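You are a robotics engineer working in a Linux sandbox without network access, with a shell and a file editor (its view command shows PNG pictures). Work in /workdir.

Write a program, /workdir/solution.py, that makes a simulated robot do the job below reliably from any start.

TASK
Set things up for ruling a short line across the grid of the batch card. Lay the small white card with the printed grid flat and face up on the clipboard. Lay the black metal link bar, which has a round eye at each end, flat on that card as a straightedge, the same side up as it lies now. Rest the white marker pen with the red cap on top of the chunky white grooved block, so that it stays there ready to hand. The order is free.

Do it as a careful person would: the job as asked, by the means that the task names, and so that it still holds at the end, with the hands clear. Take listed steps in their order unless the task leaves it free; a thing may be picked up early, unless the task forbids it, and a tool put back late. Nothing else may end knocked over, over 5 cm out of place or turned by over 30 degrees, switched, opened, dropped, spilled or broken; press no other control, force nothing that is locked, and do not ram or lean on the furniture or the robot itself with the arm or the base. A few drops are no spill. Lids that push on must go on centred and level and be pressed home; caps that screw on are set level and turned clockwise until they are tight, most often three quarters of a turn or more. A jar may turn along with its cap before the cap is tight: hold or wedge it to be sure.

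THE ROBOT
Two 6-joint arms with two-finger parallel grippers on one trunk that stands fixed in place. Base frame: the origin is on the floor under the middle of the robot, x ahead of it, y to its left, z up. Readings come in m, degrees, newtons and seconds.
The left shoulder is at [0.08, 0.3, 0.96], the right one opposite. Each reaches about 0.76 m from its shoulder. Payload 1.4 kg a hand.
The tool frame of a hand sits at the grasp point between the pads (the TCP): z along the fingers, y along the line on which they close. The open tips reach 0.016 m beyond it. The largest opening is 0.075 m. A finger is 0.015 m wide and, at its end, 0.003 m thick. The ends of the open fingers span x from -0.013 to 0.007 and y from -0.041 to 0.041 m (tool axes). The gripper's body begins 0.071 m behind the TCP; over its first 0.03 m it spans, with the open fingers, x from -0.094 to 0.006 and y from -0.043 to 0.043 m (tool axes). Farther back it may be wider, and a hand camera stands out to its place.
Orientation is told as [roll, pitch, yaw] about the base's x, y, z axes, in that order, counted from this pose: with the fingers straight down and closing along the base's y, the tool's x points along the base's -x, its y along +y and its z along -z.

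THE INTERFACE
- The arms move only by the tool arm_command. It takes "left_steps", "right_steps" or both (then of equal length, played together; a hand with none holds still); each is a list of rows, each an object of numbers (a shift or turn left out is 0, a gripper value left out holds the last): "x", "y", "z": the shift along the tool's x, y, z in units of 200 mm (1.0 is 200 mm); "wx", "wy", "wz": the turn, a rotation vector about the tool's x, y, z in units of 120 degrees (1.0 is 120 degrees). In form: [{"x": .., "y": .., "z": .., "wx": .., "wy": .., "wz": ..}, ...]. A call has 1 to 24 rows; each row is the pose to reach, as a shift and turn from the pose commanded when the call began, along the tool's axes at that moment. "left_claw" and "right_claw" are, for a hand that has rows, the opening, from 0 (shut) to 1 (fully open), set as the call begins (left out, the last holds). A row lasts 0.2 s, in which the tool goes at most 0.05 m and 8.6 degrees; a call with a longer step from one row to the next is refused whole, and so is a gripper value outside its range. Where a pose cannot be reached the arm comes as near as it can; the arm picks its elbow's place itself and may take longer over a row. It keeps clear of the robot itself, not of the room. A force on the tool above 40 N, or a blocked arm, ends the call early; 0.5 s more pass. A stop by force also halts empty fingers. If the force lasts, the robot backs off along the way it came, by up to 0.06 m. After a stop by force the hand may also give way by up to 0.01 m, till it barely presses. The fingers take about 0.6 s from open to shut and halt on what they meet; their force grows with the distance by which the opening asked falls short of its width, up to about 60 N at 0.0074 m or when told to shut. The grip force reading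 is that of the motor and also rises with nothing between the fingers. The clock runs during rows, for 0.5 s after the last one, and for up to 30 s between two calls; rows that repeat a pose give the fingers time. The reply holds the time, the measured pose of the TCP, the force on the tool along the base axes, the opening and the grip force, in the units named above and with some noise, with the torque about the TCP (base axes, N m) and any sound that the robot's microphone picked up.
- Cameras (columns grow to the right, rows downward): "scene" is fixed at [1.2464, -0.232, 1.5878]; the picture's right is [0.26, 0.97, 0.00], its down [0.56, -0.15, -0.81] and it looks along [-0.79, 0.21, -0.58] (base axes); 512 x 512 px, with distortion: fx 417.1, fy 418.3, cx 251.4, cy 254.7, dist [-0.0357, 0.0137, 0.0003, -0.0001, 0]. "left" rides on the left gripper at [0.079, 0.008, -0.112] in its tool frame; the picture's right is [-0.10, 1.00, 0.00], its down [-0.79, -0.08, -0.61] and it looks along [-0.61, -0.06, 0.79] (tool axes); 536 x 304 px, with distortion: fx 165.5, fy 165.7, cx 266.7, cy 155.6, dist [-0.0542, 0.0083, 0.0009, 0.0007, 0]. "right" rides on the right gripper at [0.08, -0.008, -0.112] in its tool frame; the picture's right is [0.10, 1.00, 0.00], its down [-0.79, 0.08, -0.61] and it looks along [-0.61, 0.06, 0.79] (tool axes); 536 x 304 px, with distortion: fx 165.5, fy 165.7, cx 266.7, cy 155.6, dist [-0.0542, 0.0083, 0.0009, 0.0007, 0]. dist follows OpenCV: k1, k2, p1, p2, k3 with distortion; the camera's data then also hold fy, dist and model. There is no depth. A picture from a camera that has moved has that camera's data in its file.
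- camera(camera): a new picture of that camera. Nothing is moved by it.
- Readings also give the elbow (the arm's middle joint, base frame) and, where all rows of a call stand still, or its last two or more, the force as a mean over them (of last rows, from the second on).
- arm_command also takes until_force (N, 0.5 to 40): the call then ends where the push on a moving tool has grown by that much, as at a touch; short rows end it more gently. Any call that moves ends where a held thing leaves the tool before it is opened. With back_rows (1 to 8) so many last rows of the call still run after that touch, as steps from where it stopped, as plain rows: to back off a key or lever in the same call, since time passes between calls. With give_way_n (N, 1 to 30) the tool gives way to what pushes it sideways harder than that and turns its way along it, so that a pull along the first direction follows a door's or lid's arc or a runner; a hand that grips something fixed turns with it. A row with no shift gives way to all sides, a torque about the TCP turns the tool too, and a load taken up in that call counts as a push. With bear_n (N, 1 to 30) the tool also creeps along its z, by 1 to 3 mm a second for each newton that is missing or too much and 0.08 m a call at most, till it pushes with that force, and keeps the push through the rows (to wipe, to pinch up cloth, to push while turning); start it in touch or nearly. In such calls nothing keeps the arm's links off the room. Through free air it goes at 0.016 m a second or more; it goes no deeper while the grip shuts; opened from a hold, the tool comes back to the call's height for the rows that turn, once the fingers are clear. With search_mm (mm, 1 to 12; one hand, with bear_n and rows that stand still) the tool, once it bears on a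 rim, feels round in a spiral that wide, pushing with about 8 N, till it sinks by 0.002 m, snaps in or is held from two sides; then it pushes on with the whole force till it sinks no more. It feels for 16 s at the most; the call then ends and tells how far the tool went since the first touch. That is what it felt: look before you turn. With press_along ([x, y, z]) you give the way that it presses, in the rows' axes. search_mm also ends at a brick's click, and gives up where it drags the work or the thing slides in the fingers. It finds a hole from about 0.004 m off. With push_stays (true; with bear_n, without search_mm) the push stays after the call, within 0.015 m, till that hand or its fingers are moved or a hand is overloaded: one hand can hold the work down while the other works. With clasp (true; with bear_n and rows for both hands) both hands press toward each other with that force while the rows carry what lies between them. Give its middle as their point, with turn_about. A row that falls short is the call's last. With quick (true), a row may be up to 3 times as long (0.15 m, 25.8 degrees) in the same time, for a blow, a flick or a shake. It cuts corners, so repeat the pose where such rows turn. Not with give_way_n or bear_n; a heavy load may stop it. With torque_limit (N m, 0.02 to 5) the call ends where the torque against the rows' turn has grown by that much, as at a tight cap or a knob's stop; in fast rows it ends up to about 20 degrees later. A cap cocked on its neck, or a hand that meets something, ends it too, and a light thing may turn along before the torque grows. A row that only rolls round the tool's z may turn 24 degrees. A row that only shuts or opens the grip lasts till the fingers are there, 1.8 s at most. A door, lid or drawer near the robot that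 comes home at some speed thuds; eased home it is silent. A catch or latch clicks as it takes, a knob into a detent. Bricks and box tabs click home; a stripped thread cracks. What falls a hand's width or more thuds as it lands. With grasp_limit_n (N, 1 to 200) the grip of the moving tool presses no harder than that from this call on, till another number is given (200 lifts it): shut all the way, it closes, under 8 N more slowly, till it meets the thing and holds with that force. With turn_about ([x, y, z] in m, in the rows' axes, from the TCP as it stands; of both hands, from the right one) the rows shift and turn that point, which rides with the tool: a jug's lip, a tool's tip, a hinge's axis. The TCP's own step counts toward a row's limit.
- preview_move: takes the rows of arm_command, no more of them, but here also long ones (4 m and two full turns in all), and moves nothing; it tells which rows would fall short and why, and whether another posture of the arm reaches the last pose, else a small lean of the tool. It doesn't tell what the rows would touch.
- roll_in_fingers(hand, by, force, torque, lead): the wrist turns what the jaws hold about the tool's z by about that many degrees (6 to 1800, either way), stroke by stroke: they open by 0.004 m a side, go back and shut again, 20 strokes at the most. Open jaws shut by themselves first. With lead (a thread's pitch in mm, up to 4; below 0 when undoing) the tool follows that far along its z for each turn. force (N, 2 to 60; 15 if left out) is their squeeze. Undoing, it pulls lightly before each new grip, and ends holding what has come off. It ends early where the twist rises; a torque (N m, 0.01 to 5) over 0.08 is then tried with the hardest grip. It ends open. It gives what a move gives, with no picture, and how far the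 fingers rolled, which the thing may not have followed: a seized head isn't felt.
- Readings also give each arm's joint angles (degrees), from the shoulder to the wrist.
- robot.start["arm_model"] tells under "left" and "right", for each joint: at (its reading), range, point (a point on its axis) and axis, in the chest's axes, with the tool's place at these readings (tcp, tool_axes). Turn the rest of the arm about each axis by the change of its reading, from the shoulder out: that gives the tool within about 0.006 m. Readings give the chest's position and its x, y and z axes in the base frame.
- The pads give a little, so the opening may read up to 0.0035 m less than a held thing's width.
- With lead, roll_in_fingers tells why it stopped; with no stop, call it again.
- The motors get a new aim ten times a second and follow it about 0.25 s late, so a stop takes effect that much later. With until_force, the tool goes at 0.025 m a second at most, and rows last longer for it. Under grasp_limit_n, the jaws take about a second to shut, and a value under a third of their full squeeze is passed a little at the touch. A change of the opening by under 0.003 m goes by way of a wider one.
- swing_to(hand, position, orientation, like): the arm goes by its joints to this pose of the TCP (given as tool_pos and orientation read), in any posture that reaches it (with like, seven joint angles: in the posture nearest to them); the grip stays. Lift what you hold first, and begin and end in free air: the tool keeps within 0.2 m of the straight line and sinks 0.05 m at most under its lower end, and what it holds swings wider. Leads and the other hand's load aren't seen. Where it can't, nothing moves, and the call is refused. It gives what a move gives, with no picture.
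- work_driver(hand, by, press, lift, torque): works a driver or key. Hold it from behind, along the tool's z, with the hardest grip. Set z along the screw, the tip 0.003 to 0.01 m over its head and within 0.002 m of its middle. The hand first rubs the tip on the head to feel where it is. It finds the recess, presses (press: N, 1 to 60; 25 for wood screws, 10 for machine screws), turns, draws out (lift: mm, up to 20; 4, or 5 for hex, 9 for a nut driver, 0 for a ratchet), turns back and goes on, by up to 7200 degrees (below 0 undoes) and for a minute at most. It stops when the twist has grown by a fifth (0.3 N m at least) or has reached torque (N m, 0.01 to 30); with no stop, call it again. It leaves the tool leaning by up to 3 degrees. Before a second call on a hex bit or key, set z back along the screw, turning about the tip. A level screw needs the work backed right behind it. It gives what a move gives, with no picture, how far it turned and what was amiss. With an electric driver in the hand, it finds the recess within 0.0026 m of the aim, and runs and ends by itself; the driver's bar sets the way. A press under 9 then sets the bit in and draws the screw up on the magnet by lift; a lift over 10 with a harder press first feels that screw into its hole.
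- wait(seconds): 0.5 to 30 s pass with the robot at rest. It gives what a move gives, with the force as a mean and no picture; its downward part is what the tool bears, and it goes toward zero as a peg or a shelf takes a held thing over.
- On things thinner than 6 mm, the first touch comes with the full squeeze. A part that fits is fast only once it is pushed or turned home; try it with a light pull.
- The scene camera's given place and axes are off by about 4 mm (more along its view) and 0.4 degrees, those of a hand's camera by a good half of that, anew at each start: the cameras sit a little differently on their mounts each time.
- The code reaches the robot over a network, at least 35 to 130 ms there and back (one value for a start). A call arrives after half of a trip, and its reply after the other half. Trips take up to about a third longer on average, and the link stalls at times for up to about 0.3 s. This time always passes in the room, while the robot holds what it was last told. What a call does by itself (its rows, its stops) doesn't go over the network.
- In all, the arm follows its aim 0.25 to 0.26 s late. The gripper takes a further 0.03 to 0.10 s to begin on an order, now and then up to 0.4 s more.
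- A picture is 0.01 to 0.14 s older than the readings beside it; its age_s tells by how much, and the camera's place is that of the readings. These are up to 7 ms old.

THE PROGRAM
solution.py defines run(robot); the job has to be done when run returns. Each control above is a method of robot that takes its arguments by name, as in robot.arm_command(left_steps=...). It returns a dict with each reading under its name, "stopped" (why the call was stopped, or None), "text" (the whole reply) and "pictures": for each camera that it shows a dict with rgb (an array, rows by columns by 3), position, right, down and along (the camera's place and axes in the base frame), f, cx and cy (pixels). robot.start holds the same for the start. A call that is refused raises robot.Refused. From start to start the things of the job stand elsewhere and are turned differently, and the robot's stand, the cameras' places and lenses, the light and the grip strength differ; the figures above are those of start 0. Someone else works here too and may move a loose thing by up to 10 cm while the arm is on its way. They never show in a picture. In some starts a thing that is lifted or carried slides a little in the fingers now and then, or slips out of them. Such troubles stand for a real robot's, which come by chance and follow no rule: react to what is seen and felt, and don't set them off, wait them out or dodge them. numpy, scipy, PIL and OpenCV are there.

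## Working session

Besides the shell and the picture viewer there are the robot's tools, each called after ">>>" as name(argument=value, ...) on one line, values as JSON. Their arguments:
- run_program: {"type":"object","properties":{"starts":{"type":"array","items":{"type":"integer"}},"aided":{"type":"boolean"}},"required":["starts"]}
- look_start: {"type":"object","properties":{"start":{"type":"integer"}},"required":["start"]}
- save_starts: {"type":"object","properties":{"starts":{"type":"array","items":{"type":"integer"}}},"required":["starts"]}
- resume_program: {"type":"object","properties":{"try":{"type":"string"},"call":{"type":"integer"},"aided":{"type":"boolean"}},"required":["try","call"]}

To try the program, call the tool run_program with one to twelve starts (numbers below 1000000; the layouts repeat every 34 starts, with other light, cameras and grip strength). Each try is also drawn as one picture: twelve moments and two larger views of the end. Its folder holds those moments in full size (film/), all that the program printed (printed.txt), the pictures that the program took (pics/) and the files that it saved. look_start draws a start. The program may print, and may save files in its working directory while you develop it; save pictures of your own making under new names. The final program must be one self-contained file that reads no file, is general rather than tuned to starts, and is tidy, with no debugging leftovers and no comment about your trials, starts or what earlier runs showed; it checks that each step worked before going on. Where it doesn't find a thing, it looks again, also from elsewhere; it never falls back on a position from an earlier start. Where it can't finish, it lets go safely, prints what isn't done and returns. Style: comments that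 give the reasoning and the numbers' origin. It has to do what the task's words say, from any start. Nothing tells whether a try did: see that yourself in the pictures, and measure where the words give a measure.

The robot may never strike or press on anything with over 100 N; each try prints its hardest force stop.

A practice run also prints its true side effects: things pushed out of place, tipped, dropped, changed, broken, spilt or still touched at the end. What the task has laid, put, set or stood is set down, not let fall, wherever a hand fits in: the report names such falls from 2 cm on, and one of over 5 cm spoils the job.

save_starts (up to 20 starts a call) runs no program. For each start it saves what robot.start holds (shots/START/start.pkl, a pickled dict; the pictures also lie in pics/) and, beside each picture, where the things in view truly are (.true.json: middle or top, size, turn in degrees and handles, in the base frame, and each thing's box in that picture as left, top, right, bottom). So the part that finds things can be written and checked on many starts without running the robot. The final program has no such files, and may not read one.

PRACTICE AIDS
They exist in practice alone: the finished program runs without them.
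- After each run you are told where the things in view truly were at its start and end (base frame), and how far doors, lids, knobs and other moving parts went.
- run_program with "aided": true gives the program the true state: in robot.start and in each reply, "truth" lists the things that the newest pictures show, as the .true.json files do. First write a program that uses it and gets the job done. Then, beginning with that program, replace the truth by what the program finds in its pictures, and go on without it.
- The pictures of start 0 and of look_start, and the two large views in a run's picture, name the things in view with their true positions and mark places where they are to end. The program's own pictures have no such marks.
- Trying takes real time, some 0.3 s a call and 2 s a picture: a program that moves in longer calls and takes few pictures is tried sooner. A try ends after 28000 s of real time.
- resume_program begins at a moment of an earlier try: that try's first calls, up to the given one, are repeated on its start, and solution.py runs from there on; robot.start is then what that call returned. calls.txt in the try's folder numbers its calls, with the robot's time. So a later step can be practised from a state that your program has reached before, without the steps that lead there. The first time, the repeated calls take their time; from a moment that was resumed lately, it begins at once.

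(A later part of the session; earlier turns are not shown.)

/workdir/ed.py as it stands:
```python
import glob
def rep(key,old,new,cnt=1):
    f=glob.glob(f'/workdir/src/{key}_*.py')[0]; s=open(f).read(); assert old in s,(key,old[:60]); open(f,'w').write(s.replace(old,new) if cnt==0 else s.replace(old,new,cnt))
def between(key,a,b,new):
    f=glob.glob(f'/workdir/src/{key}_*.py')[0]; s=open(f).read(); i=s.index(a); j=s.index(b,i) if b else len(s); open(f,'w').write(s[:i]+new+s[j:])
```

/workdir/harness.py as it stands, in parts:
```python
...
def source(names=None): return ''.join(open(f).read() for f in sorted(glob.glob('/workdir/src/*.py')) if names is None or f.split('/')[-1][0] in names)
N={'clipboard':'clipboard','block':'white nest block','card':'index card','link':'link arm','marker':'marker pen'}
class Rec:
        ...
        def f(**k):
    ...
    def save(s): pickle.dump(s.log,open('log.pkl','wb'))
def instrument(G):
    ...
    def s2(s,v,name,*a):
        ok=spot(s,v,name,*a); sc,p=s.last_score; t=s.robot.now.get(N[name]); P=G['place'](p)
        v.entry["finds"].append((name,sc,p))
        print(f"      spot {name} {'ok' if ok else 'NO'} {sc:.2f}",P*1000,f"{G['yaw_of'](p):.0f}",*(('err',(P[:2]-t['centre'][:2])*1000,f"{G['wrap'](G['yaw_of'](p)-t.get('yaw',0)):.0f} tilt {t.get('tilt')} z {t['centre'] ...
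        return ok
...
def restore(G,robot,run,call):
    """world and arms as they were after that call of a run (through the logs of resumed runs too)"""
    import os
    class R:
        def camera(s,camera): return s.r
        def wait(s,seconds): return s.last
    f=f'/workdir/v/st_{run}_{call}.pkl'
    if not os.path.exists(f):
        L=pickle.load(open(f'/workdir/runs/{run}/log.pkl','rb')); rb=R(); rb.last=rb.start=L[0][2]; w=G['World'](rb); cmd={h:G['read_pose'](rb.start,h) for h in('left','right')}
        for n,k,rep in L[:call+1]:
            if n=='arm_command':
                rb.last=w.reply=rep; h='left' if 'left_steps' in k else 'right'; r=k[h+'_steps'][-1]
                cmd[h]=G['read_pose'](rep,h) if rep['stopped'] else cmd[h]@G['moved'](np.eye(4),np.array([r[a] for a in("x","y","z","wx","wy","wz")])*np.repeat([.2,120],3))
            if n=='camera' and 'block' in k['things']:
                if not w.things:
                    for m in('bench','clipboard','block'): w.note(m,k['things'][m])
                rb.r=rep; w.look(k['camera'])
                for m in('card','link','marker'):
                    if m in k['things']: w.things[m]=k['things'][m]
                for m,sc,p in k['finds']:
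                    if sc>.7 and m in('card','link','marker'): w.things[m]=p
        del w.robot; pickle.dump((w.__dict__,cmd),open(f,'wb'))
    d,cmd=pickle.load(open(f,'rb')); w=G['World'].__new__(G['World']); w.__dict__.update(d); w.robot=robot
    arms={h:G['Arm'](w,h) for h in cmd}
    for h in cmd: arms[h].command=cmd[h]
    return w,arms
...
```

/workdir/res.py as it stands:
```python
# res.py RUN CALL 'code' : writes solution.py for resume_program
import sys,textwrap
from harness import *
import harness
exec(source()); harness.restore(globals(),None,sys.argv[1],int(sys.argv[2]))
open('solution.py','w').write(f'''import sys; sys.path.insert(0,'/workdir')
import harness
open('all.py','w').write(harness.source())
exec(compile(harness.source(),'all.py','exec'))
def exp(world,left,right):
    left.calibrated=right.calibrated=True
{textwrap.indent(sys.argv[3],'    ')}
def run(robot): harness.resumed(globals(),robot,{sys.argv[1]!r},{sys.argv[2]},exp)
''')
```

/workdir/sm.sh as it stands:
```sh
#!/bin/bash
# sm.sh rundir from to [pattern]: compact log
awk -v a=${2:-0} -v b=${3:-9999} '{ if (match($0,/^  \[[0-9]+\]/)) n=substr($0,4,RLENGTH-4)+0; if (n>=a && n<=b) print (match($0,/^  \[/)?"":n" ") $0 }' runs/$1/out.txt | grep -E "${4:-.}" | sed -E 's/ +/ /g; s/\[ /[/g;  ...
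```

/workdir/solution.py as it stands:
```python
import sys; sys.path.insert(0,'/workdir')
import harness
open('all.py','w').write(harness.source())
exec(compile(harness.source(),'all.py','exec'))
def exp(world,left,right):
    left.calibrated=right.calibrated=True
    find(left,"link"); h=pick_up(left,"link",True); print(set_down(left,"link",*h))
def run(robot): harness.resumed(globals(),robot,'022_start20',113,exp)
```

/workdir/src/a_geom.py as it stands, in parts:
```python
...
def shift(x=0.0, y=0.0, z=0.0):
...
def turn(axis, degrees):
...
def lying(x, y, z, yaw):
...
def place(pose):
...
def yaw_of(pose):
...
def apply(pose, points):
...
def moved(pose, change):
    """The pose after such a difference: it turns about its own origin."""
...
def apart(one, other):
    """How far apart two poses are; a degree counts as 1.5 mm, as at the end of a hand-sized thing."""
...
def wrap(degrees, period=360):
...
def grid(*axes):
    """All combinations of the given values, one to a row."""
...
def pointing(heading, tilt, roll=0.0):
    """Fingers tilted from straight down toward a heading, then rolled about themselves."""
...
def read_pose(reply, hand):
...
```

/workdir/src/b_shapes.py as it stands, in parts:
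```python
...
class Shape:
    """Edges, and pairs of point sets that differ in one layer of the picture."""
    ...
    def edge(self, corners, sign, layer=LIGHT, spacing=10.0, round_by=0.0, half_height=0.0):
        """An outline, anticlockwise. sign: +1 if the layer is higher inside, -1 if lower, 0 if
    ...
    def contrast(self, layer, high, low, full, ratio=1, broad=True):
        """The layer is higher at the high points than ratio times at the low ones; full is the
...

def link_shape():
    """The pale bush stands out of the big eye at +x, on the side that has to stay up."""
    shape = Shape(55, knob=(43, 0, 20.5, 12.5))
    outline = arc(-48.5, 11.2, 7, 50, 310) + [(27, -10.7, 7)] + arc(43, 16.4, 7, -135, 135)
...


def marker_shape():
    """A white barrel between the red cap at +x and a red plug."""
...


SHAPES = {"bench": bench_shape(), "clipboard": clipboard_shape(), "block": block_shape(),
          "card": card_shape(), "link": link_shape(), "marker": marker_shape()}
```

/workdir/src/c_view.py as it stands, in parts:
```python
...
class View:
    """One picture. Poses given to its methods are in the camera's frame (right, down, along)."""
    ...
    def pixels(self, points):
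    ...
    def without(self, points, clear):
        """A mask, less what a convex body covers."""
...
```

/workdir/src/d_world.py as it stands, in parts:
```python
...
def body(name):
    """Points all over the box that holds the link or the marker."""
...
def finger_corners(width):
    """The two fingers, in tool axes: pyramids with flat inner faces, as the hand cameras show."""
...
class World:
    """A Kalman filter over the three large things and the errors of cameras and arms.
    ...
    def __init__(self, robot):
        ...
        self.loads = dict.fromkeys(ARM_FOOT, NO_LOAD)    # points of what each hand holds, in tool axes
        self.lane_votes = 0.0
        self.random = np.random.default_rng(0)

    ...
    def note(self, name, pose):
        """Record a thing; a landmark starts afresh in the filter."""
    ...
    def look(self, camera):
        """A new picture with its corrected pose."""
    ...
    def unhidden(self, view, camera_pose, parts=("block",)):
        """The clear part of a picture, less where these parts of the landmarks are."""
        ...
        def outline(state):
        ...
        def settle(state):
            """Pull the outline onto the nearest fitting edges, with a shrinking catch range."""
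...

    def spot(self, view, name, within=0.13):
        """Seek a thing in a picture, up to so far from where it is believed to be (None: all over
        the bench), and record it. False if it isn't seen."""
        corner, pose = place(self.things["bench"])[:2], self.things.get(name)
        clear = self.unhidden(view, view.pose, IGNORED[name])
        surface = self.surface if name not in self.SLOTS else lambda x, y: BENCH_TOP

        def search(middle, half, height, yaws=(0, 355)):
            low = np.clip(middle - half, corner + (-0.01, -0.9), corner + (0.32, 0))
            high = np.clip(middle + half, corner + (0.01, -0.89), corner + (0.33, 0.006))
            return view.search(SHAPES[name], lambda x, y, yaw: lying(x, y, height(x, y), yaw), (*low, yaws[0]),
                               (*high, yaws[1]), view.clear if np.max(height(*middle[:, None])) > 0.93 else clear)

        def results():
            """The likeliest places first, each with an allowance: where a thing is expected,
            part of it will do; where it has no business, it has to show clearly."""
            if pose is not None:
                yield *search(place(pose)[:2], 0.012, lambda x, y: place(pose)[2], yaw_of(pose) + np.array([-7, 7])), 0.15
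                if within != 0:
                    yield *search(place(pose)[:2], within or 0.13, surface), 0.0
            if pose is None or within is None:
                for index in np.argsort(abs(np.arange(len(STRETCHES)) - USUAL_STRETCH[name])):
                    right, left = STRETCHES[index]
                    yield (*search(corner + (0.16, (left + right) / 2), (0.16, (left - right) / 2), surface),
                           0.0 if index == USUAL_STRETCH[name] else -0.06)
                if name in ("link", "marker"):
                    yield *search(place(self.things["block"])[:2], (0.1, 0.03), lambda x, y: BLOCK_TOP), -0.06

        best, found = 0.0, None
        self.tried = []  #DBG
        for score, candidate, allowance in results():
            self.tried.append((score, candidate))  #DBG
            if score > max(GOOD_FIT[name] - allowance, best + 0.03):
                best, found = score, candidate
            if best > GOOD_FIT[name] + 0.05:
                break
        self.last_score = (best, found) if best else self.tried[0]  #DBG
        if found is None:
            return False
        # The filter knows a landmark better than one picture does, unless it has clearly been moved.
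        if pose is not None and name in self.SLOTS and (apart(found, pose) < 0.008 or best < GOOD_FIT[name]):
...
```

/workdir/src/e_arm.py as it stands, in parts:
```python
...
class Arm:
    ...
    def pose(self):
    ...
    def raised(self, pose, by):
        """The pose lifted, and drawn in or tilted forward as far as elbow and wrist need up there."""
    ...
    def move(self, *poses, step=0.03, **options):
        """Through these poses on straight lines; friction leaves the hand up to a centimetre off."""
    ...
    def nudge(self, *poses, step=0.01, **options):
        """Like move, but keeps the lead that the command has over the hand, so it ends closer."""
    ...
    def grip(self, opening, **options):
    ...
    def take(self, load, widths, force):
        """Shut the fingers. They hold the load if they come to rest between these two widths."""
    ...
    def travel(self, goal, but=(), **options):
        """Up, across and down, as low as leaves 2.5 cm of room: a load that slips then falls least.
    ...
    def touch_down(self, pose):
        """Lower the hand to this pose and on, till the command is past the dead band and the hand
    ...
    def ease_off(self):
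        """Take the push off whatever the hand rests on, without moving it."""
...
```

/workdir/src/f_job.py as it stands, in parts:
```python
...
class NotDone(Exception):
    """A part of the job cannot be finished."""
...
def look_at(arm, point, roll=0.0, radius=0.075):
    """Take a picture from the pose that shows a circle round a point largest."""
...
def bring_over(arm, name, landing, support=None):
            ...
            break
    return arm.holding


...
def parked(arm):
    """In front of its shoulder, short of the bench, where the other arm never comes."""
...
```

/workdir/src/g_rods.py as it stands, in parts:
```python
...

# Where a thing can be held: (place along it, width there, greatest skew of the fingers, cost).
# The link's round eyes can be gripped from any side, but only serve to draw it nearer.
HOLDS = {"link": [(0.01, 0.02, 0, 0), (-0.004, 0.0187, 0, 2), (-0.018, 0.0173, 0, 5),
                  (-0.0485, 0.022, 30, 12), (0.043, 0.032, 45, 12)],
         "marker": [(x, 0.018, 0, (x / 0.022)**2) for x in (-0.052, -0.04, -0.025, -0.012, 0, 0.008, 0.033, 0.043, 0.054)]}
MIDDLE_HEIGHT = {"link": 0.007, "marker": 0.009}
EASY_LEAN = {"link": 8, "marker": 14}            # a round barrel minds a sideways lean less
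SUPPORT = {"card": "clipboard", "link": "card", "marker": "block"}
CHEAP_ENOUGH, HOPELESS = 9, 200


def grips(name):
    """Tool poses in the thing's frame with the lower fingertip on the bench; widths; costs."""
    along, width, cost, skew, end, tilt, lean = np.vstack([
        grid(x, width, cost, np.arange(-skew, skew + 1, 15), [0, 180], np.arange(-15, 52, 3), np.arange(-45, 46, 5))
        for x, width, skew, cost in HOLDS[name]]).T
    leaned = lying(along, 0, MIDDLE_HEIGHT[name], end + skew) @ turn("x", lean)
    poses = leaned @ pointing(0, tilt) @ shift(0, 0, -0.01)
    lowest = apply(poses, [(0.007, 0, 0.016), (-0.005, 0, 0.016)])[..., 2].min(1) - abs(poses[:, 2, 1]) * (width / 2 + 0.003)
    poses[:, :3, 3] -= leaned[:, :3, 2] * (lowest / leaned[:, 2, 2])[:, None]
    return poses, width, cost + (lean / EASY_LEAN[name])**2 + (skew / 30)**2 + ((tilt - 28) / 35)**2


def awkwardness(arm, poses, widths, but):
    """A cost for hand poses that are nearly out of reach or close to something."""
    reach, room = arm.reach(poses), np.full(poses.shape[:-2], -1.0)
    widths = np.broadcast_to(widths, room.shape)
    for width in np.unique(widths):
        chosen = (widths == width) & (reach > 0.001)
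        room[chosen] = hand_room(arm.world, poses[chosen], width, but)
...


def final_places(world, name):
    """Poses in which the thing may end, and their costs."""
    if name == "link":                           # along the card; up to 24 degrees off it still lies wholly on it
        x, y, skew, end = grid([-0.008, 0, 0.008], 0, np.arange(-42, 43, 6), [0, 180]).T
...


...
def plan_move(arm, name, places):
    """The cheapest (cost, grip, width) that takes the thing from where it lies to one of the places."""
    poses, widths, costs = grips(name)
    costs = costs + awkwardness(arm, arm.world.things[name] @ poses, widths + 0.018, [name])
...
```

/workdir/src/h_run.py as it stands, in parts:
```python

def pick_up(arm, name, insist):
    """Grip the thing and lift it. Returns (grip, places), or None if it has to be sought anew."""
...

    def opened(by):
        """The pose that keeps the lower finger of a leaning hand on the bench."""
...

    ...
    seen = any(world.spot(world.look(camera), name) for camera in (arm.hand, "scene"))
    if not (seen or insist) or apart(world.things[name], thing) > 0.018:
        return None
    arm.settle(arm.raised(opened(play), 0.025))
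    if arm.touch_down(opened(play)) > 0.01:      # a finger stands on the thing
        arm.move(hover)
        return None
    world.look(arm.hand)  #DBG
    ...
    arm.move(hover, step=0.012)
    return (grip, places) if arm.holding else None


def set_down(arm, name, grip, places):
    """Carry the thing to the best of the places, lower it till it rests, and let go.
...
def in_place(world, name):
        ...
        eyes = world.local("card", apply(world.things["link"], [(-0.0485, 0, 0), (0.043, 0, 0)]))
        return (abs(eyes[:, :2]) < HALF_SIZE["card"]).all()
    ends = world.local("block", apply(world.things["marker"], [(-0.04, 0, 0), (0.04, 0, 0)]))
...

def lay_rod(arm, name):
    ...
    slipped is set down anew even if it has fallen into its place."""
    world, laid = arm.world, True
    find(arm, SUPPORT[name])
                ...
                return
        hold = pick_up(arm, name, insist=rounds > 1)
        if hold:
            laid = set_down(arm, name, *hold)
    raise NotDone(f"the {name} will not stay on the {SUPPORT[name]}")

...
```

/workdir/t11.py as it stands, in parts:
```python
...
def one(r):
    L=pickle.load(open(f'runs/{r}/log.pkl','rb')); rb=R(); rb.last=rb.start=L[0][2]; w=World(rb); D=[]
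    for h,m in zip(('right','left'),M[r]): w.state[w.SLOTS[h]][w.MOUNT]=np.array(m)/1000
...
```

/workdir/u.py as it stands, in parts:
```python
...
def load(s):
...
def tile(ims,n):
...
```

```bash
cd /workdir; cat > x1.txt <<'EOF'
def true(): return world.robot.T['link arm']
def looks():
    t=true(); p=np.array([*t['centre'][:2],.9]); world.things['link']=lying(*p,t['yaw'])
    for roll,dy in((0,0),(90,0),(0,.07),(0,-.07)): look_at(left,p+(0,dy,0),roll)
    left.travel(parked(left)); world.look('scene')
def roll_it(P,mid,w,ang,tilt=30):
    g=P@shift(.008,0,mid)@pointing(0,tilt)@shift(0,0,-.008)
    left.travel(left.raised(g,.04),opening=.05); world.look('left'); left.settle(left.raised(g,.02)); left.nudge(g); left.settle(g,.003)
    left.take(apply(inverse(g)@P,body('link')),(.005,.03),12); left.move(left.raised(g,.035),step=.012)
    Q=lying(.58,.31,.9,0); g2=Q@shift(0,0,.017)@turn('x',ang)@shift(0,0,-mid)@inverse(P)@g
    left.move(left.raised(g2,.03),step=.015); left.touch_down(g2); left.ease_off(); left.grip(.045); left.nudge(left.pose@shift(0,0,-.04)); left.move(left.raised(left.pose,.04))
    print('RESULT',true(),world.robot.T['black link arm bush']['centre'])
def P(): t=true(); return lying(*t['centre'][:2],.9,t['yaw'])
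def Pf(): t=true(); return lying(*t['centre'][:2],.9,wrap(t['yaw'],180))
world.look('scene'); roll_it(Pf(),.007,.02,75,20); looks()
roll_it(Pf(),.014,.014,60,25); looks()
EOF
./sm.sh 022_start24 0 999 'pick '; ./sm.sh 022_start21 0 999 'pick '; ./sm.sh 022_start15 0 999 'pick '; ./sm.sh 022_start23 0 999 'pick '
```

```text
85 pick link 0 final_places [-0 0 16] 0 42.0
125 pick marker 0 final_places [-6 0 17] -5 39.0
87 pick marker 0 final_places [-5 0 18] -5 33.0
130 pick link 0 final_places [13 -0 15] 0 48.0
86 pick marker 0 final_places [5 -0 17] 0 36.0
122 pick link 0 final_places [12 -0 16] 0 39.0
88 pick marker 1 final_places [6 -2 19] -15 42.0
128 pick link 0 final_places [-1 0 16] 0 45.0
```

```bash
cd /workdir; sed -i 's/lying(.58,.31,.9,0)/world.things["bench"]@lying(.12,-.07,0,0)/' x1.txt; python3 res.py 022_start15 122 "$(cat x1.txt)"
```

```text
(no output)
```

>>> resume_program(try="022_start15", call=122, aided=true)

```text
start 15: the program ran to its end; ended at 338 s after 66 calls; force stops 0; side effects: none; picture: runs/024_start15/film.png
truly, at the start (base frame, m): index card middle [0.519, -0.43, 0.901], turned -30.0 degrees; clipboard middle [0.586, -0.063, 0.91], turned 2.0 degrees; link arm middle [0.527, 0.312, 0.907], turned 171.0 degrees; marker pen middle [0.519, 0.252, 0.909], turned -171.0 degrees; white nest block middle [0.595, 0.154, 0.935], turned 0.0 degrees; black link arm bush middle [0.485, 0.319, 0.92], slid to 0.0 (shut 0.0, open 0.01); near fixture clamp middle [0.537, -0.587, 1.013], turned to 31.0 degrees (shut 0.0, open 95.0); near fixture swing stop middle [0.67, -0.463, 1.043], turned to -90.0 degrees (shut -90.0, open 0.0); red tag middle [0.443, -0.145, 0.879], turned 0.0 degrees; sensor lead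 middle [0.731, -0.55, 0.931]; thin grey lead middle [0.744, 0.065, 0.906]; round sensor connector middle [0.685, -0.245, 0.907], turned 9.0 degrees
truly, at the end (base frame, m): index card middle [0.564, -0.046, 0.906], turned -34.0 degrees; clipboard middle [0.588, -0.068, 0.91], turned 1.0 degrees; link arm middle [0.577, 0.312, 0.907], turned -172.0 degrees; marker pen middle [0.619, 0.111, 0.969], turned -179.0 degrees; white nest block middle [0.618, 0.132, 0.935], turned 1.0 degrees; black link arm bush middle [0.534, 0.306, 0.92], slid to 0.0 (shut 0.0, open 0.01); red tag middle [0.443, -0.145, 0.879], turned 0.0 degrees; near fixture clamp middle [0.537, -0.587, 1.013], turned to 31.0 degrees (shut 0.0, open 95.0); round sensor connector middle [0.671, -0.271, 0.907], turned 0.0 degrees; near fixture swing stop middle [0.67, -0.463, 1.043], turned to -90.0 degrees (shut -90.0, open 0.0)
truly, parts that move: black link arm bush slides from 0 (shut) to 10 (open) mm: 0 at the start, 0 to 0 on the way, 0 at the end; near fixture clamp turns from 0 (shut) to 95 (open) degrees: 31 at the start, 31 to 31 on the way, 31 at the end; near fixture swing stop turns from -90 (shut) to 0 (open) degrees: -90 at the start, -90 to -90 on the way, -90 at the end
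```

```bash
cd /workdir; ./sm.sh 024_start15 0 999 'RESULT|TRUE|stop|take/grip|look (left|scene)|Trace|Error' | cut -c1-170
```

```text
 [1] look scene fit 0.60
 [4] look left fit 0.53
 [12] 226s exp/roll_it/take/grip n4 [533 311 918] lead [-5 0 -16] 2 F [0 1 5] w 18 14 
20 RESULT {'name': 'link arm', 'centre': [0.596, 0.312, 0.907], 'size': [0.119, 0.032, 0.014], 'yaw': 179.0, 'tilt': 0, 'foot_top_z': [0.9, 0.914]} [0.553, 0.313, 0.92]
 [24] look left fit 0.33
24 TRUE clipboard=[0.588, -0.068, 0.91] y1 t0
24 TRUE block=[0.617, 0.133, 0.935] y1 t0
24 TRUE card=[0.564, -0.045, 0.906] y-34 t0
24 TRUE link=[0.596, 0.312, 0.907] y179 t0
24 TRUE marker=[0.618, 0.112, 0.969] y-179 t0
 [27] look left fit 0.56
 [30] look left fit 0.44
 [33] look left fit 0.31
 [35] look scene fit 0.43
 [38] look left fit 0.38
 [44] 296s exp/roll_it/take/grip n4 [603 312 915] lead [0 -0 1] 0 F [-2 0 -1] w 18 12 
52 RESULT {'name': 'link arm', 'centre': [0.577, 0.312, 0.907], 'size': [0.119, 0.032, 0.014], 'yaw': -172.0, 'tilt': 0, 'foot_top_z': [0.9, 0.914]} [0.534, 0.306, 0.92]
 [55] look left fit 0.37
55 TRUE link=[0.577, 0.312, 0.907] y-172 t0
 [58] look left fit 0.59
 [61] look left fit 0.42
 [64] look left fit 0.47
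 [66] look scene fit 0.43
```

```bash
cd /workdir; ./sm.sh 024_start15 13 16 | cut -c1-140; sed -i 's/world.things\["bench"\]@lying(.12,-.07,0,0)/lying(.54,-.03,.905,-35)/; s/roll_it(Pf(),.007,.02,75,20)/roll_it(Pf(),.007,.02,68,20)/; s/def Pf(): t=true(); return lying(\*t\[.centre.\]\[:2\],.9,/def Pf(): t=true(); return lying(*t["centre"][:2],t["foot_top_z"][0],/; s/left.move(left.raised(g2,.03),step=.015)/left.travel(left.raised(Q@inverse(P)@g,.05),["link"]); left.move(left.raised(g2,.03),step=.015)/' x1.txt; python3 res.py 022_start15 122 "$(cat x1.txt)"
```

```text
 [13] 229s exp/roll_it/move n9 [530 311 949] lead [2 0 -0] 0 F [0 -1 -2] w 18 15 
 [14] 232s exp/roll_it/move n15 [547 281 984] lead [-0 -1 -35] 5 F [-7 5 7] w 18 14 
 [15] 236s exp/roll_it/touch_down n13 [570 278 985] lead [1 0 -67] 7 F [-8 0 14] w 18 15 
 [16] 236s exp/roll_it/touch_down n1 [572 278 985] lead [0 0 -72] 7 F [-8 -1 15] w 18 15 
```

>>> resume_program(try="022_start15", call=122, aided=true)

```text
start 15: the program ran to its end; ended at 342 s after 63 calls; force stops 0; side effects: link tipped; picture: runs/025_start15/film.png
truly, at the start (base frame, m): index card middle [0.519, -0.43, 0.901], turned -30.0 degrees; clipboard middle [0.586, -0.063, 0.91], turned 2.0 degrees; link arm middle [0.527, 0.312, 0.907], turned 171.0 degrees; marker pen middle [0.519, 0.252, 0.909], turned -171.0 degrees; white nest block middle [0.595, 0.154, 0.935], turned 0.0 degrees; black link arm bush middle [0.485, 0.319, 0.92], slid to 0.0 (shut 0.0, open 0.01); near fixture clamp middle [0.537, -0.587, 1.013], turned to 31.0 degrees (shut 0.0, open 95.0); near fixture swing stop middle [0.67, -0.463, 1.043], turned to -90.0 degrees (shut -90.0, open 0.0); red tag middle [0.443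, -0.145, 0.879], turned 0.0 degrees; sensor lead middle [0.731, -0.55, 0.931]; thin grey lead middle [0.744, 0.065, 0.906]; round sensor connector middle [0.685, -0.245, 0.907], turned 9.0 degrees
truly, at the end (base frame, m): index card middle [0.542, -0.04, 0.906], turned -32.0 degrees; clipboard middle [0.585, -0.063, 0.91], turned 2.0 degrees; link arm middle [0.502, -0.029, 0.92], turned 123.0 degrees; marker pen middle [0.596, 0.132, 0.969], turned 180.0 degrees; white nest block middle [0.595, 0.154, 0.935], turned 0.0 degrees; red tag middle [0.443, -0.145, 0.879], turned 0.0 degrees; near fixture clamp middle [0.537, -0.587, 1.013], turned to 31.0 degrees (shut 0.0, open 95.0); black link arm bush middle [0.477, 0.008, 0.912], slid to 0.0 (shut 0.0, open 0.01); near fixture swing stop middle [0.67, -0.463, 1.043], turned to -90.0 degrees (shut -90.0, open 0.0); round sensor connector middle [0.68, -0.25, 0.908], turned 6.0 degrees
truly, parts that move: black link arm bush slides from 0 (shut) to 10 (open) mm: 0 at the start, 0 to 0 on the way, 0 at the end; near fixture clamp turns from 0 (shut) to 95 (open) degrees: 31 at the start, 31 to 31 on the way, 31 at the end; near fixture swing stop turns from -90 (shut) to 0 (open) degrees: -90 at the start, -90 to -90 on the way, -90 at the end
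```

```bash
cd /workdir; ./sm.sh 025_start15 0 999 'RESULT|TRUE|stop|take/grip|look (left|scene)|Trace|Error' | cut -c1-170
```

```text
 [1] look scene fit 0.60
 [4] look left fit 0.54
 [11] 225s exp/roll_it/take/grip n4 [533 311 917] lead [-3 -1 -12] 2 F [-6 0 2] w 19 9 
20 RESULT {'name': 'link arm', 'centre': [0.502, 0.01, 0.92], 'size': [0.119, 0.032, 0.014], 'yaw': 148.0, 'tilt': 90, 'foot_top_z': [0.902, 0.939]} [0.459, 0.022, 0.922]
 [23] look left fit 0.55
23 TRUE card=[0.56, -0.04, 0.906] y-33 t0
23 TRUE link=[0.502, 0.01, 0.92] y148 t90
 [26] look left fit 0.51
 [29] look left fit 0.60
 [32] look left fit 0.47
 [34] look scene fit 0.59
 [37] look left fit 0.48
 [40] 292s exp/roll_it/take/grip n4 [505 7 923] lead [1 -1 -4] 0 F [-1 1 1] w 13 10 
49 RESULT {'name': 'link arm', 'centre': [0.502, -0.029, 0.92], 'size': [0.119, 0.032, 0.014], 'yaw': 123.0, 'tilt': 174, 'foot_top_z': [0.907, 0.933]} [0.477, 0.008, 0.9
 [52] look left fit 0.51
52 TRUE card=[0.542, -0.04, 0.906] y-32 t0
52 TRUE link=[0.502, -0.029, 0.92] y123 t174
 [55] look left fit 0.55
 [58] look left fit 0.54
 [61] look left fit 0.50
 [63] look scene fit 0.59
```

```bash
cd /workdir; cat > zo.py <<'EOF'
# zo.py thing run:calls ... : zoom on a thing's true place (env SH: overlay the finds)
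import os
from harness import *
exec(source('abcd'))
from u import save,tile
ims=[]; S=int(os.environ.get('S',300))
for a in sys.argv[2:]:
    r,cs=a.split(':'); L=pickle.load(open(f'runs/{r}/log.pkl','rb'))
    for c in map(int,cs.split(',')):
        n,k,rep=L[c]; p=rep['pictures'][k['camera']]; v=View(p); T={}
        for x in L[:c+1]: T.update({t['name']:t for t in x[2].get('truth',[])})
        q=apply(inverse(k['pose']),[T[N[sys.argv[1]]]['centre']]); ctr=v.pixels(q)[0]; K=S/(v.lens[0]*.17/q[0,2])*(1 if k['camera']=='scene' else -1)
        M=np.array([[K,0,S/2-K*ctr[0]],[0,K,S/2-K*ctr[1]]]); im=cv2.warpAffine(np.asarray(p['rgb']),M,(S,S),flags=cv2.INTER_CUBIC); txt=''
        if os.environ.get('SH'):
            for m,sc,P in k['finds']:
                if m.startswith(sys.argv[1]):
                    txt=f' {m} {sc:.2f}'
                    for u in v.outline(SHAPES[m].edges,inverse(k['pose'])@P)[0]: cv2.circle(im,tuple(np.int32(M@[*u,1]).tolist()),1,(0,255,0),-1)
        cv2.putText(im,f'{r[:3]}:{c}'+txt,(3,14),0,.45,(255,0,255),1); ims.append(im)
save('v/a.png',tile(ims,int(os.environ.get('W',5))))
EOF
python3 zo.py link 025_start15:23,26,29,32,34,52,55,58,61,63
```

```text
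(no output)
```

View /workdir/v/a.png

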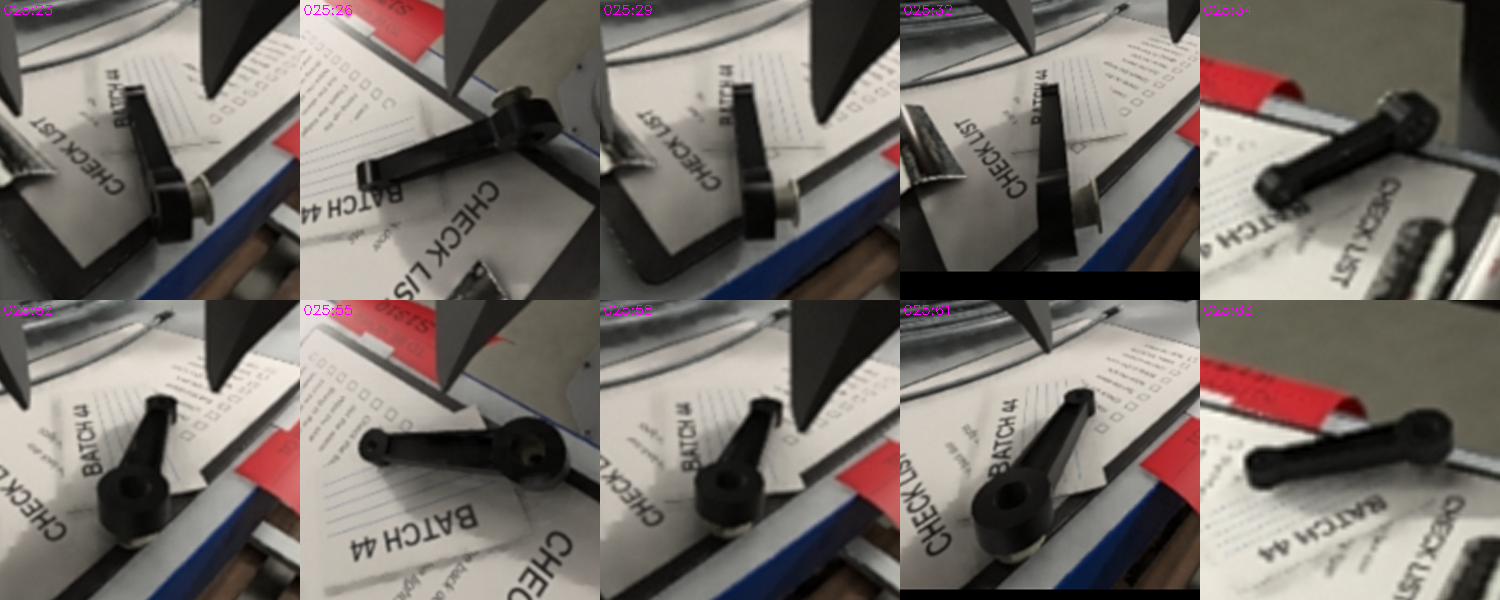

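```bash
cd /workdir; cat > e.py <<'EOF'
from ed import *
between('b','def link_shape():','def marker_shape','''def dark_bar(shape, z):
    """Add the tests for a black shank at this height, with lighter ground beside it and past its small end."""
    shank = grid([-26, -14, -2, 10], 0, z)
    for ground in (grid([-32, -18, -4, 10], -24, z - 4), grid([-32, -18, -4, 10], 24, z - 4),
                   arc(-48.5, 28, 7, 126, 234)):
        shape.contrast(LIGHT, ground, shank, 0.8)
    return shank


LINK_OUTLINE = arc(-48.5, 11.2, 7, 50, 310) + [(27, -10.7, 7)] + arc(43, 16.4, 7, -135, 135) + [(-38, 7.7, 7)]


def link_shape():
    """The pale bush stands out of the big eye at +x, on the side that has to stay up."""
    shape = Shape(55, knob=(43, 0, 20.5, 12.5))
    shape.edge(LINK_OUTLINE, -1, spacing=7, half_height=6.7)
    for x, wall, top, ring, hole in ((43, 16, 25.3, 12, 4.8), (-48.5, 11, 14, 8.5, 3.8)):
        shape.edge([(x, 0, 1), (x, 0, 13), (x, 0, 1)], -1, spacing=6, round_by=wall)
        shape.edge(arc(x, ring, top), +1)
        shape.edge(arc(x, hole, top)[::2], -1)
    black = np.vstack([dark_bar(shape, 12), arc(43, 14.5, 5)[1:]])
    shape.contrast(LIGHT, arc(43, 8, 25.3)[1::2], black, 1.0)
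    return shape


def link_on_edge_shape(side):
    """After a fall the link may stand on the rims of its eyes, with the bush toward side * y."""
    shape = Shape(55)
    for x0, x1, z, half in ((-54, -43, 11.2, 10.6), (-36, -5, 12.7, 8.4), (-5, 26, 14.5, 10), (35, 51, 16.4, 15.6)):
        shape.edge([(x0, -6.8, z), (x1, -6.8, z)], -1, spacing=8, half_height=half)
        shape.edge([(x1, 6.8, z), (x0, 6.8, z)], -1, spacing=8, half_height=half)
    for x, y0, y1, z, radius, sign in ((-48.5, -6, 6, 11.2, 11.2, -1), (43, -6, 6, 16.4, 16.4, -1),
                                       (43, side * 9, side * 16, 16.4, 9, 0)):
        shape.edge([(x, y0, z), (x, y1, z), (x, y0, z)], sign, spacing=4, round_by=radius)
    shape.edge([(37, side * 18.3, 16.4), (49, side * 18.3, 16.4)], 0, spacing=3, half_height=11.5)
    dark_bar(shape, 15)
    shape.contrast(LIGHT, grid([30, 43, 56], -side * 24, 16), grid([33, 43, 53], 0, [16, 26]), 0.6)
    return shape


def link_upside_down_shape():
    """Then it is black all over, and the bush raises the big eye by 11 mm."""
    shape = Shape(55)
    shape.edge([(x, y, z + 0.107 * (x + 60)) for x, y, z in LINK_OUTLINE], -1, spacing=7, half_height=6.7)
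    dark_bar(shape, 16)
    shape.contrast(LIGHT, arc(43, 30, 20, -108, 108), arc(43, 11, 25)[1:], 0.8)
    return shape


''')
rep('b','''"marker": marker_shape()}
''','''"marker": marker_shape(),
          "link, bush left": link_on_edge_shape(1), "link, bush right": link_on_edge_shape(-1),
          "link, bush down": link_upside_down_shape()}
''')
between('d','    def spot(self',None,'''    def spot(self, view, name, within=0.13):
        """Seek a thing in a picture, up to so far from where it is believed to be (None: all over
        the bench), and record it. False if it isn't seen."""
        corner, pose = place(self.things["bench"])[:2], self.things.get(name)
        clear = self.unhidden(view, view.pose, IGNORED[name])
        surface = self.surface if name not in self.SLOTS else lambda x, y: BENCH_TOP

        def regions():
            """The likeliest places first, each with an allowance: where a thing is expected,
            part of it will do; where it has no business, it has to show clearly."""
            if pose is not None:
                yield place(pose)[:2], 0.012, lambda x, y: place(pose)[2], 0.15
                if within != 0:
                    yield place(pose)[:2], within or 0.13, surface, 0.0
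            if pose is None or within is None:
                for index in np.argsort(abs(np.arange(len(STRETCHES)) - USUAL_STRETCH[name])):
                    right, left = STRETCHES[index]
                    yield (corner + (0.16, (left + right) / 2), (0.16, (left - right) / 2), surface,
                           0.0 if index == USUAL_STRETCH[name] else -0.06)
            if name in self.handled and within != 0:
                yield place(self.things["block"])[:2], (0.1, 0.04), lambda x, y: BLOCK_TOP, 0.0

        best, found = 0.0, None
        self.tried = []  #DBG
        for middle, half, height, allowance in regions():
            low = np.clip(middle - half, corner + (-0.01, -0.9), corner + (0.35, 0))
            high = np.clip(middle + half, corner + (0.01, -0.89), corner + (0.36, 0.006))
            yaws = yaw_of(pose) + np.array([-7, 7]) if allowance > 0 else (0, 355)
            # Only the robot's own handling can have tipped a thing over.
            any_form = name in self.handled and allowance <= 0
            for form in [form for form in SHAPES if form.startswith(name)] if any_form else [self.forms[name]]:
                score, candidate = view.search(
                    SHAPES[form], lambda x, y, yaw: lying(x, y, height(x, y), yaw), (*low, yaws[0]), (*high, yaws[1]),
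                    view.clear if np.max(height(*middle[:, None])) > BLOCK_TOP - 0.02 else clear)
                self.tried.append((score, candidate, form))  #DBG
                if score > max(GOOD_FIT[name] - allowance, best):
                    best, found, found_form = score + max(allowance, 0) / 5, candidate, form
                    self.last_score = self.tried[-1]  #DBG
            if best > GOOD_FIT[name] + 0.07:
                break
        if found is None:
            self.last_score = max(self.tried, key=lambda t: t[0])  #DBG
            return False
        # The filter knows a landmark better than one picture does, unless it has clearly been moved.
        if pose is not None and name in self.SLOTS and (apart(found, pose) < 0.008 or best < GOOD_FIT[name] + 0.03):
            return apart(found, pose) < 0.008
        self.note(name, found)
        self.forms[name] = found_form
        return True
''')
rep('d','''        self.lane_votes = 0.0
''','''        self.forms = {name: name for name in HALF_SIZE}  # which of SHAPES each thing shows
        self.handled = set()                     # the things that the fingers have been at
        self.lane_votes = 0.0
''')
between('g','# Where a thing can be held','def awkwardness','''# Where a thing can be held: (place along it, width there, greatest skew of the fingers, cost).
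# Near its centre of mass is best. The link's round eyes can be gripped askew, to draw it nearer.
SHANK_HOLDS = [(0.01, 0.02, 0, 0), (-0.004, 0.0187, 0, 1.5), (-0.018, 0.0173, 0, 4)]
LINK_HOLDS = SHANK_HOLDS + [(-0.0485, 0.022, 30, 12), (0.043, 0.032, 45, 12)]
EDGE_HOLDS = [(x, 0.014, 0, cost) for x, _, _, cost in LINK_HOLDS[:4]]
HOLDS = {"link": LINK_HOLDS, "link, bush down": LINK_HOLDS, "link, bush left": EDGE_HOLDS, "link, bush right": EDGE_HOLDS,
         "marker": [(x / 1000, 0.018, 0, (x / 22)**2) for x in (-52, -40, -25, -12, 0, 8, 33, 43, 54)]}
# A link that lies wrong is let go rolled by so many degrees, past its balance (about 32 degrees
# on edge, 40 upside down), so that it tips a quarter turn toward the right side up.
TIPPING = {"link, bush left": [50], "link, bush right": [-50], "link, bush down": [-56, 56]}
MIDDLE_HEIGHT = {"link": 0.007, "marker": 0.009}
EASY_LEAN = {"link": 8, "marker": 14}            # a round barrel minds a sideways lean less
SUPPORT = {"card": "clipboard", "link": "card", "marker": "block"}
CHEAP_ENOUGH, HOPELESS = 9, 200


def grips(name, form):
    """Tool poses in the thing's frame with the lower fingertip on the bench; widths; costs."""
    along, width, cost, skew, end, tilt, lean = np.vstack([
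        grid(x, width, cost, np.arange(-skew, skew + 1, 15), [0, 180], np.arange(-15, 52, 3), np.arange(-45, 46, 5))
        for x, width, skew, cost in HOLDS[form]]).T
    leaned = lying(along, 0, MIDDLE_HEIGHT[name], end + skew) @ turn("x", lean)
    poses = leaned @ pointing(0, tilt) @ shift(0, 0, -0.01)
    lowest = apply(poses, [(0.007, 0, 0.016), (-0.005, 0, 0.016)])[..., 2].min(1) - abs(poses[:, 2, 1]) * (width / 2 + 0.003)
    poses[:, :3, 3] -= leaned[:, :3, 2] * (lowest / leaned[:, 2, 2])[:, None]
    return poses, width, cost + (lean / EASY_LEAN[name])**2 + (skew / 30)**2 + ((tilt - 28) / 35)**2


''')
rep('g','poses, widths, costs = grips(name)','poses, widths, costs = grips(name, arm.world.forms[name])')
rep('g','''    if name == "link":      ''','''    if world.forms[name] in TIPPING:             # round the card there is room for the hand to lean
        x, skew, roll = grid([-0.02, 0, 0.02], np.arange(0, 360, 15), TIPPING[world.forms[name]]).T
        return (world.things["card"] @ lying(x, 0, 0.009, skew) @ turn("x", roll),
                (wrap(skew, 180) / 60)**2 + (x / 0.02)**2)
    if name == "link":      ''')
between('h','def pick_up(','''    def opened(by)''','''def choose_move(arm, name, detoured):
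    """The (places, grip, width) for the next move: straight to where the thing belongs, or by
    way of a handier place on the bench. One such detour mostly does all that a detour can."""
    (cost, grip, width), places = plan_move(arm, name, final_places), final_places
    if cost > CHEAP_ENOUGH * (6 if detoured else 1):
        nearer = plan_move(arm, name, handy_places)
        if nearer[0] < cost - 3:
            (cost, grip, width), places = nearer, handy_places
    print("pick", arm.world.forms[name], round(cost, 1), places.__name__, place(grip) * 1000, np.degrees(np.arcsin(grip[2, 1])).round(), np.degrees(np.arctan2(-grip[2, 0], -grip[2, 2])).round())  #DBG
    if cost > HOPELESS:
        raise NotDone("it lies where the hand cannot get at it")
    return places, grip, width


def pick_up(arm, name, grip, width, insist):
    """Grip the thing and lift it. False if it has to be sought anew."""
    world = arm.world
    thing, form = world.things[name], world.forms[name]

''')
rep('h','''> 0.018:
        return None
''','''> 0.018 or world.forms[name] != form:
        return False
    world.handled.add(name)
''')
rep('h','''        arm.move(hover)
        return None''','''        arm.move(hover)
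        return False''')
rep('h','return (grip, places) if arm.holding else None','return arm.holding')
rep('h','''        hold = pick_up(arm, name, insist=rounds > 1)
        if hold:
            laid = set_down(arm, name, *hold)
    raise NotDone(f"the {name} will not stay on the {SUPPORT[name]}")''','''        places, grip, width = choose_move(arm, name, detoured)
        if pick_up(arm, name, grip, width, insist=rounds > 1):
            laid = set_down(arm, name, grip, places)
            detoured = laid and places is handy_places
    raise NotDone("it cannot be got to stay there")''')
rep('h','world, laid = arm.world, True','world, laid, detoured = arm.world, True, False')
rep('h','''        return (abs(eyes[:, :2]) < HALF_SIZE["card"]).all()''','''        return (abs(eyes[:, :2]) < HALF_SIZE["card"]).all() and world.forms["link"] == "link"''')
EOF
python3 e.py; python3 - <<'EOF'
s=open('/workdir/harness.py').read()
s=s.replace("sc,p=s.last_score;","sc,p,form=s.last_score;").replace('append((name,sc,p))','append((form,sc,p))').replace("spot {name} {'ok'","spot {form} {'ok'")
s=s.replace("w=G['World'].__new__(G['World']); w.__dict__.update(d)","w=G['World'].__new__(G['World']); w.forms={n:n for n in N}; w.handled=set(); w.__dict__.update(d)")
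open('/workdir/harness.py','w').write(s)
EOF
cat > fm.py <<'EOF'
# fm.py run:calls : scores of all link forms in logged pictures
from harness import *
exec(source('abcd'))
for a in sys.argv[1:]:
    r,cs=a.split(':'); L=pickle.load(open(f'runs/{r}/log.pkl','rb'))
    for c in map(int,cs.split(',')):
        n,k,rep=L[c]; v=View(rep['pictures'][k['camera']]); v.pose=k['pose']; T={}
        for x in L[:c+1]: T.update({t['name']:t for t in x[2].get('truth',[])})
        if k['camera']!='scene':
            m=inverse(read_pose(L[c-1][2],'left'))@v.told
            for part in finger_corners(k['width'])+[[(x,s*y,z) for s in(-1,1) for x,y,z in((0.008,0.046,-0.058),(-0.02,0.06,-0.085),(-0.05,0.06,-0.12))]]: v.clear=v.without(apply(inverse(m),part),v.clear)
        t=T['link arm']; P=lying(*t['centre'],t['yaw']); b=apply(inverse(P),[T['black link arm bush']['centre']])[0]*1000
        w=World.__new__(World); w.things=dict(k['things']); w.forms={'link':'link'}; w.handled={'link'}; w.things['link']=lying(*t['centre'][:2],.9,t['yaw']+90); w.spot(v,'link')
        print(r,c,k['camera'],'bush',b.round(),' | '.join(f"{f[11:] or 'flat'} {s:.2f} d{norm(place(p-P)[:2])*1000:.0f} a{wrap(yaw_of(p)-t['yaw']):.0f}" for s,p,f in w.tried[1:5]))
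EOF
time python3 fm.py 025_start15:1,4,23,26,29,32,34,37,52,55,58,61,63 024_start15:27,30,58
```

```text
025_start15 1 scene bush [43. -0. 13.] flat 0.76 d4 a-3 | left 0.72 d7 a-179 | right 0.71 d7 a-178 | down 0.69 d39 a-6
025_start15 4 left bush [43. -0. 13.] flat 0.88 d1 a-1 | left 0.65 d4 a-178 | right 0.70 d7 a3 | down 0.74 d7 a-2
025_start15 23 left bush [43. 13.  2.] flat 0.64 d26 a-177 | left 0.77 d9 a-3 | right 0.75 d5 a-1 | down 0.71 d11 a-6
025_start15 26 left bush [43. 13.  2.] flat 0.61 d23 a17 | left 0.77 d2 a1 | right 0.78 d2 a1 | down 0.79 d2 a-1
025_start15 29 left bush [43. 13.  2.] flat 0.62 d16 a5 | left 0.80 d6 a1 | right 0.79 d7 a1 | down 0.71 d10 a-4
025_start15 32 left bush [43. 13.  2.] flat 0.60 d24 a-175 | left 0.83 d6 a1 | right 0.78 d7 a-0 | down 0.68 d12 a-5
025_start15 34 scene bush [43. 13.  2.] flat 0.67 d9 a1 | left 0.77 d2 a-5 | right 0.77 d2 a1 | down 0.81 d2 a-3
025_start15 37 left bush [43. 13.  2.] flat 0.61 d21 a-179 | left 0.79 d6 a1 | right 0.72 d20 a-0 | down 0.69 d12 a-5
025_start15 52 left bush [45.  1. -8.] flat 0.64 d20 a173 | left 0.74 d4 a-2 | right 0.72 d3 a2 | down 0.85 d4 a1
025_start15 55 left bush [45.  1. -8.] flat 0.62 d24 a0 | left 0.79 d3 a6 | right 0.80 d2 a4 | down 0.91 d3 a0
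025_start15 58 left bush [45.  1. -8.] flat 0.66 d24 a180 | left 0.74 d79 a-31 | right 0.76 d79 a-33 | down 0.88 d4 a1
025_start15 61 left bush [45.  1. -8.] flat 0.63 d14 a-176 | left 0.76 d6 a-2 | right 0.77 d8 a-0 | down 0.87 d8 a-1
025_start15 63 scene bush [45.  1. -8.] flat 0.72 d11 a-174 | left 0.80 d2 a1 | right 0.82 d3 a6 | down 0.93 d2 a1
024_start15 27 left bush [43. -0. 13.] flat 0.86 d2 a-1 | left 0.69 d24 a-7 | right 0.67 d25 a-4 | down 0.76 d4 a-6
024_start15 30 left bush [43. -0. 13.] flat 0.82 d7 a-1 | left 0.67 d16 a-11 | right 0.65 d22 a-11 | down 0.73 d17 a-4
024_start15 58 left bush [43. -0. 13.] flat 0.87 d1 a-0 | left 0.68 d24 a-4 | right 0.67 d22 a-4 | down 0.78 d4 a-5
real	0m23.373s
user	0m23.175s
sys	0m0.084s
```

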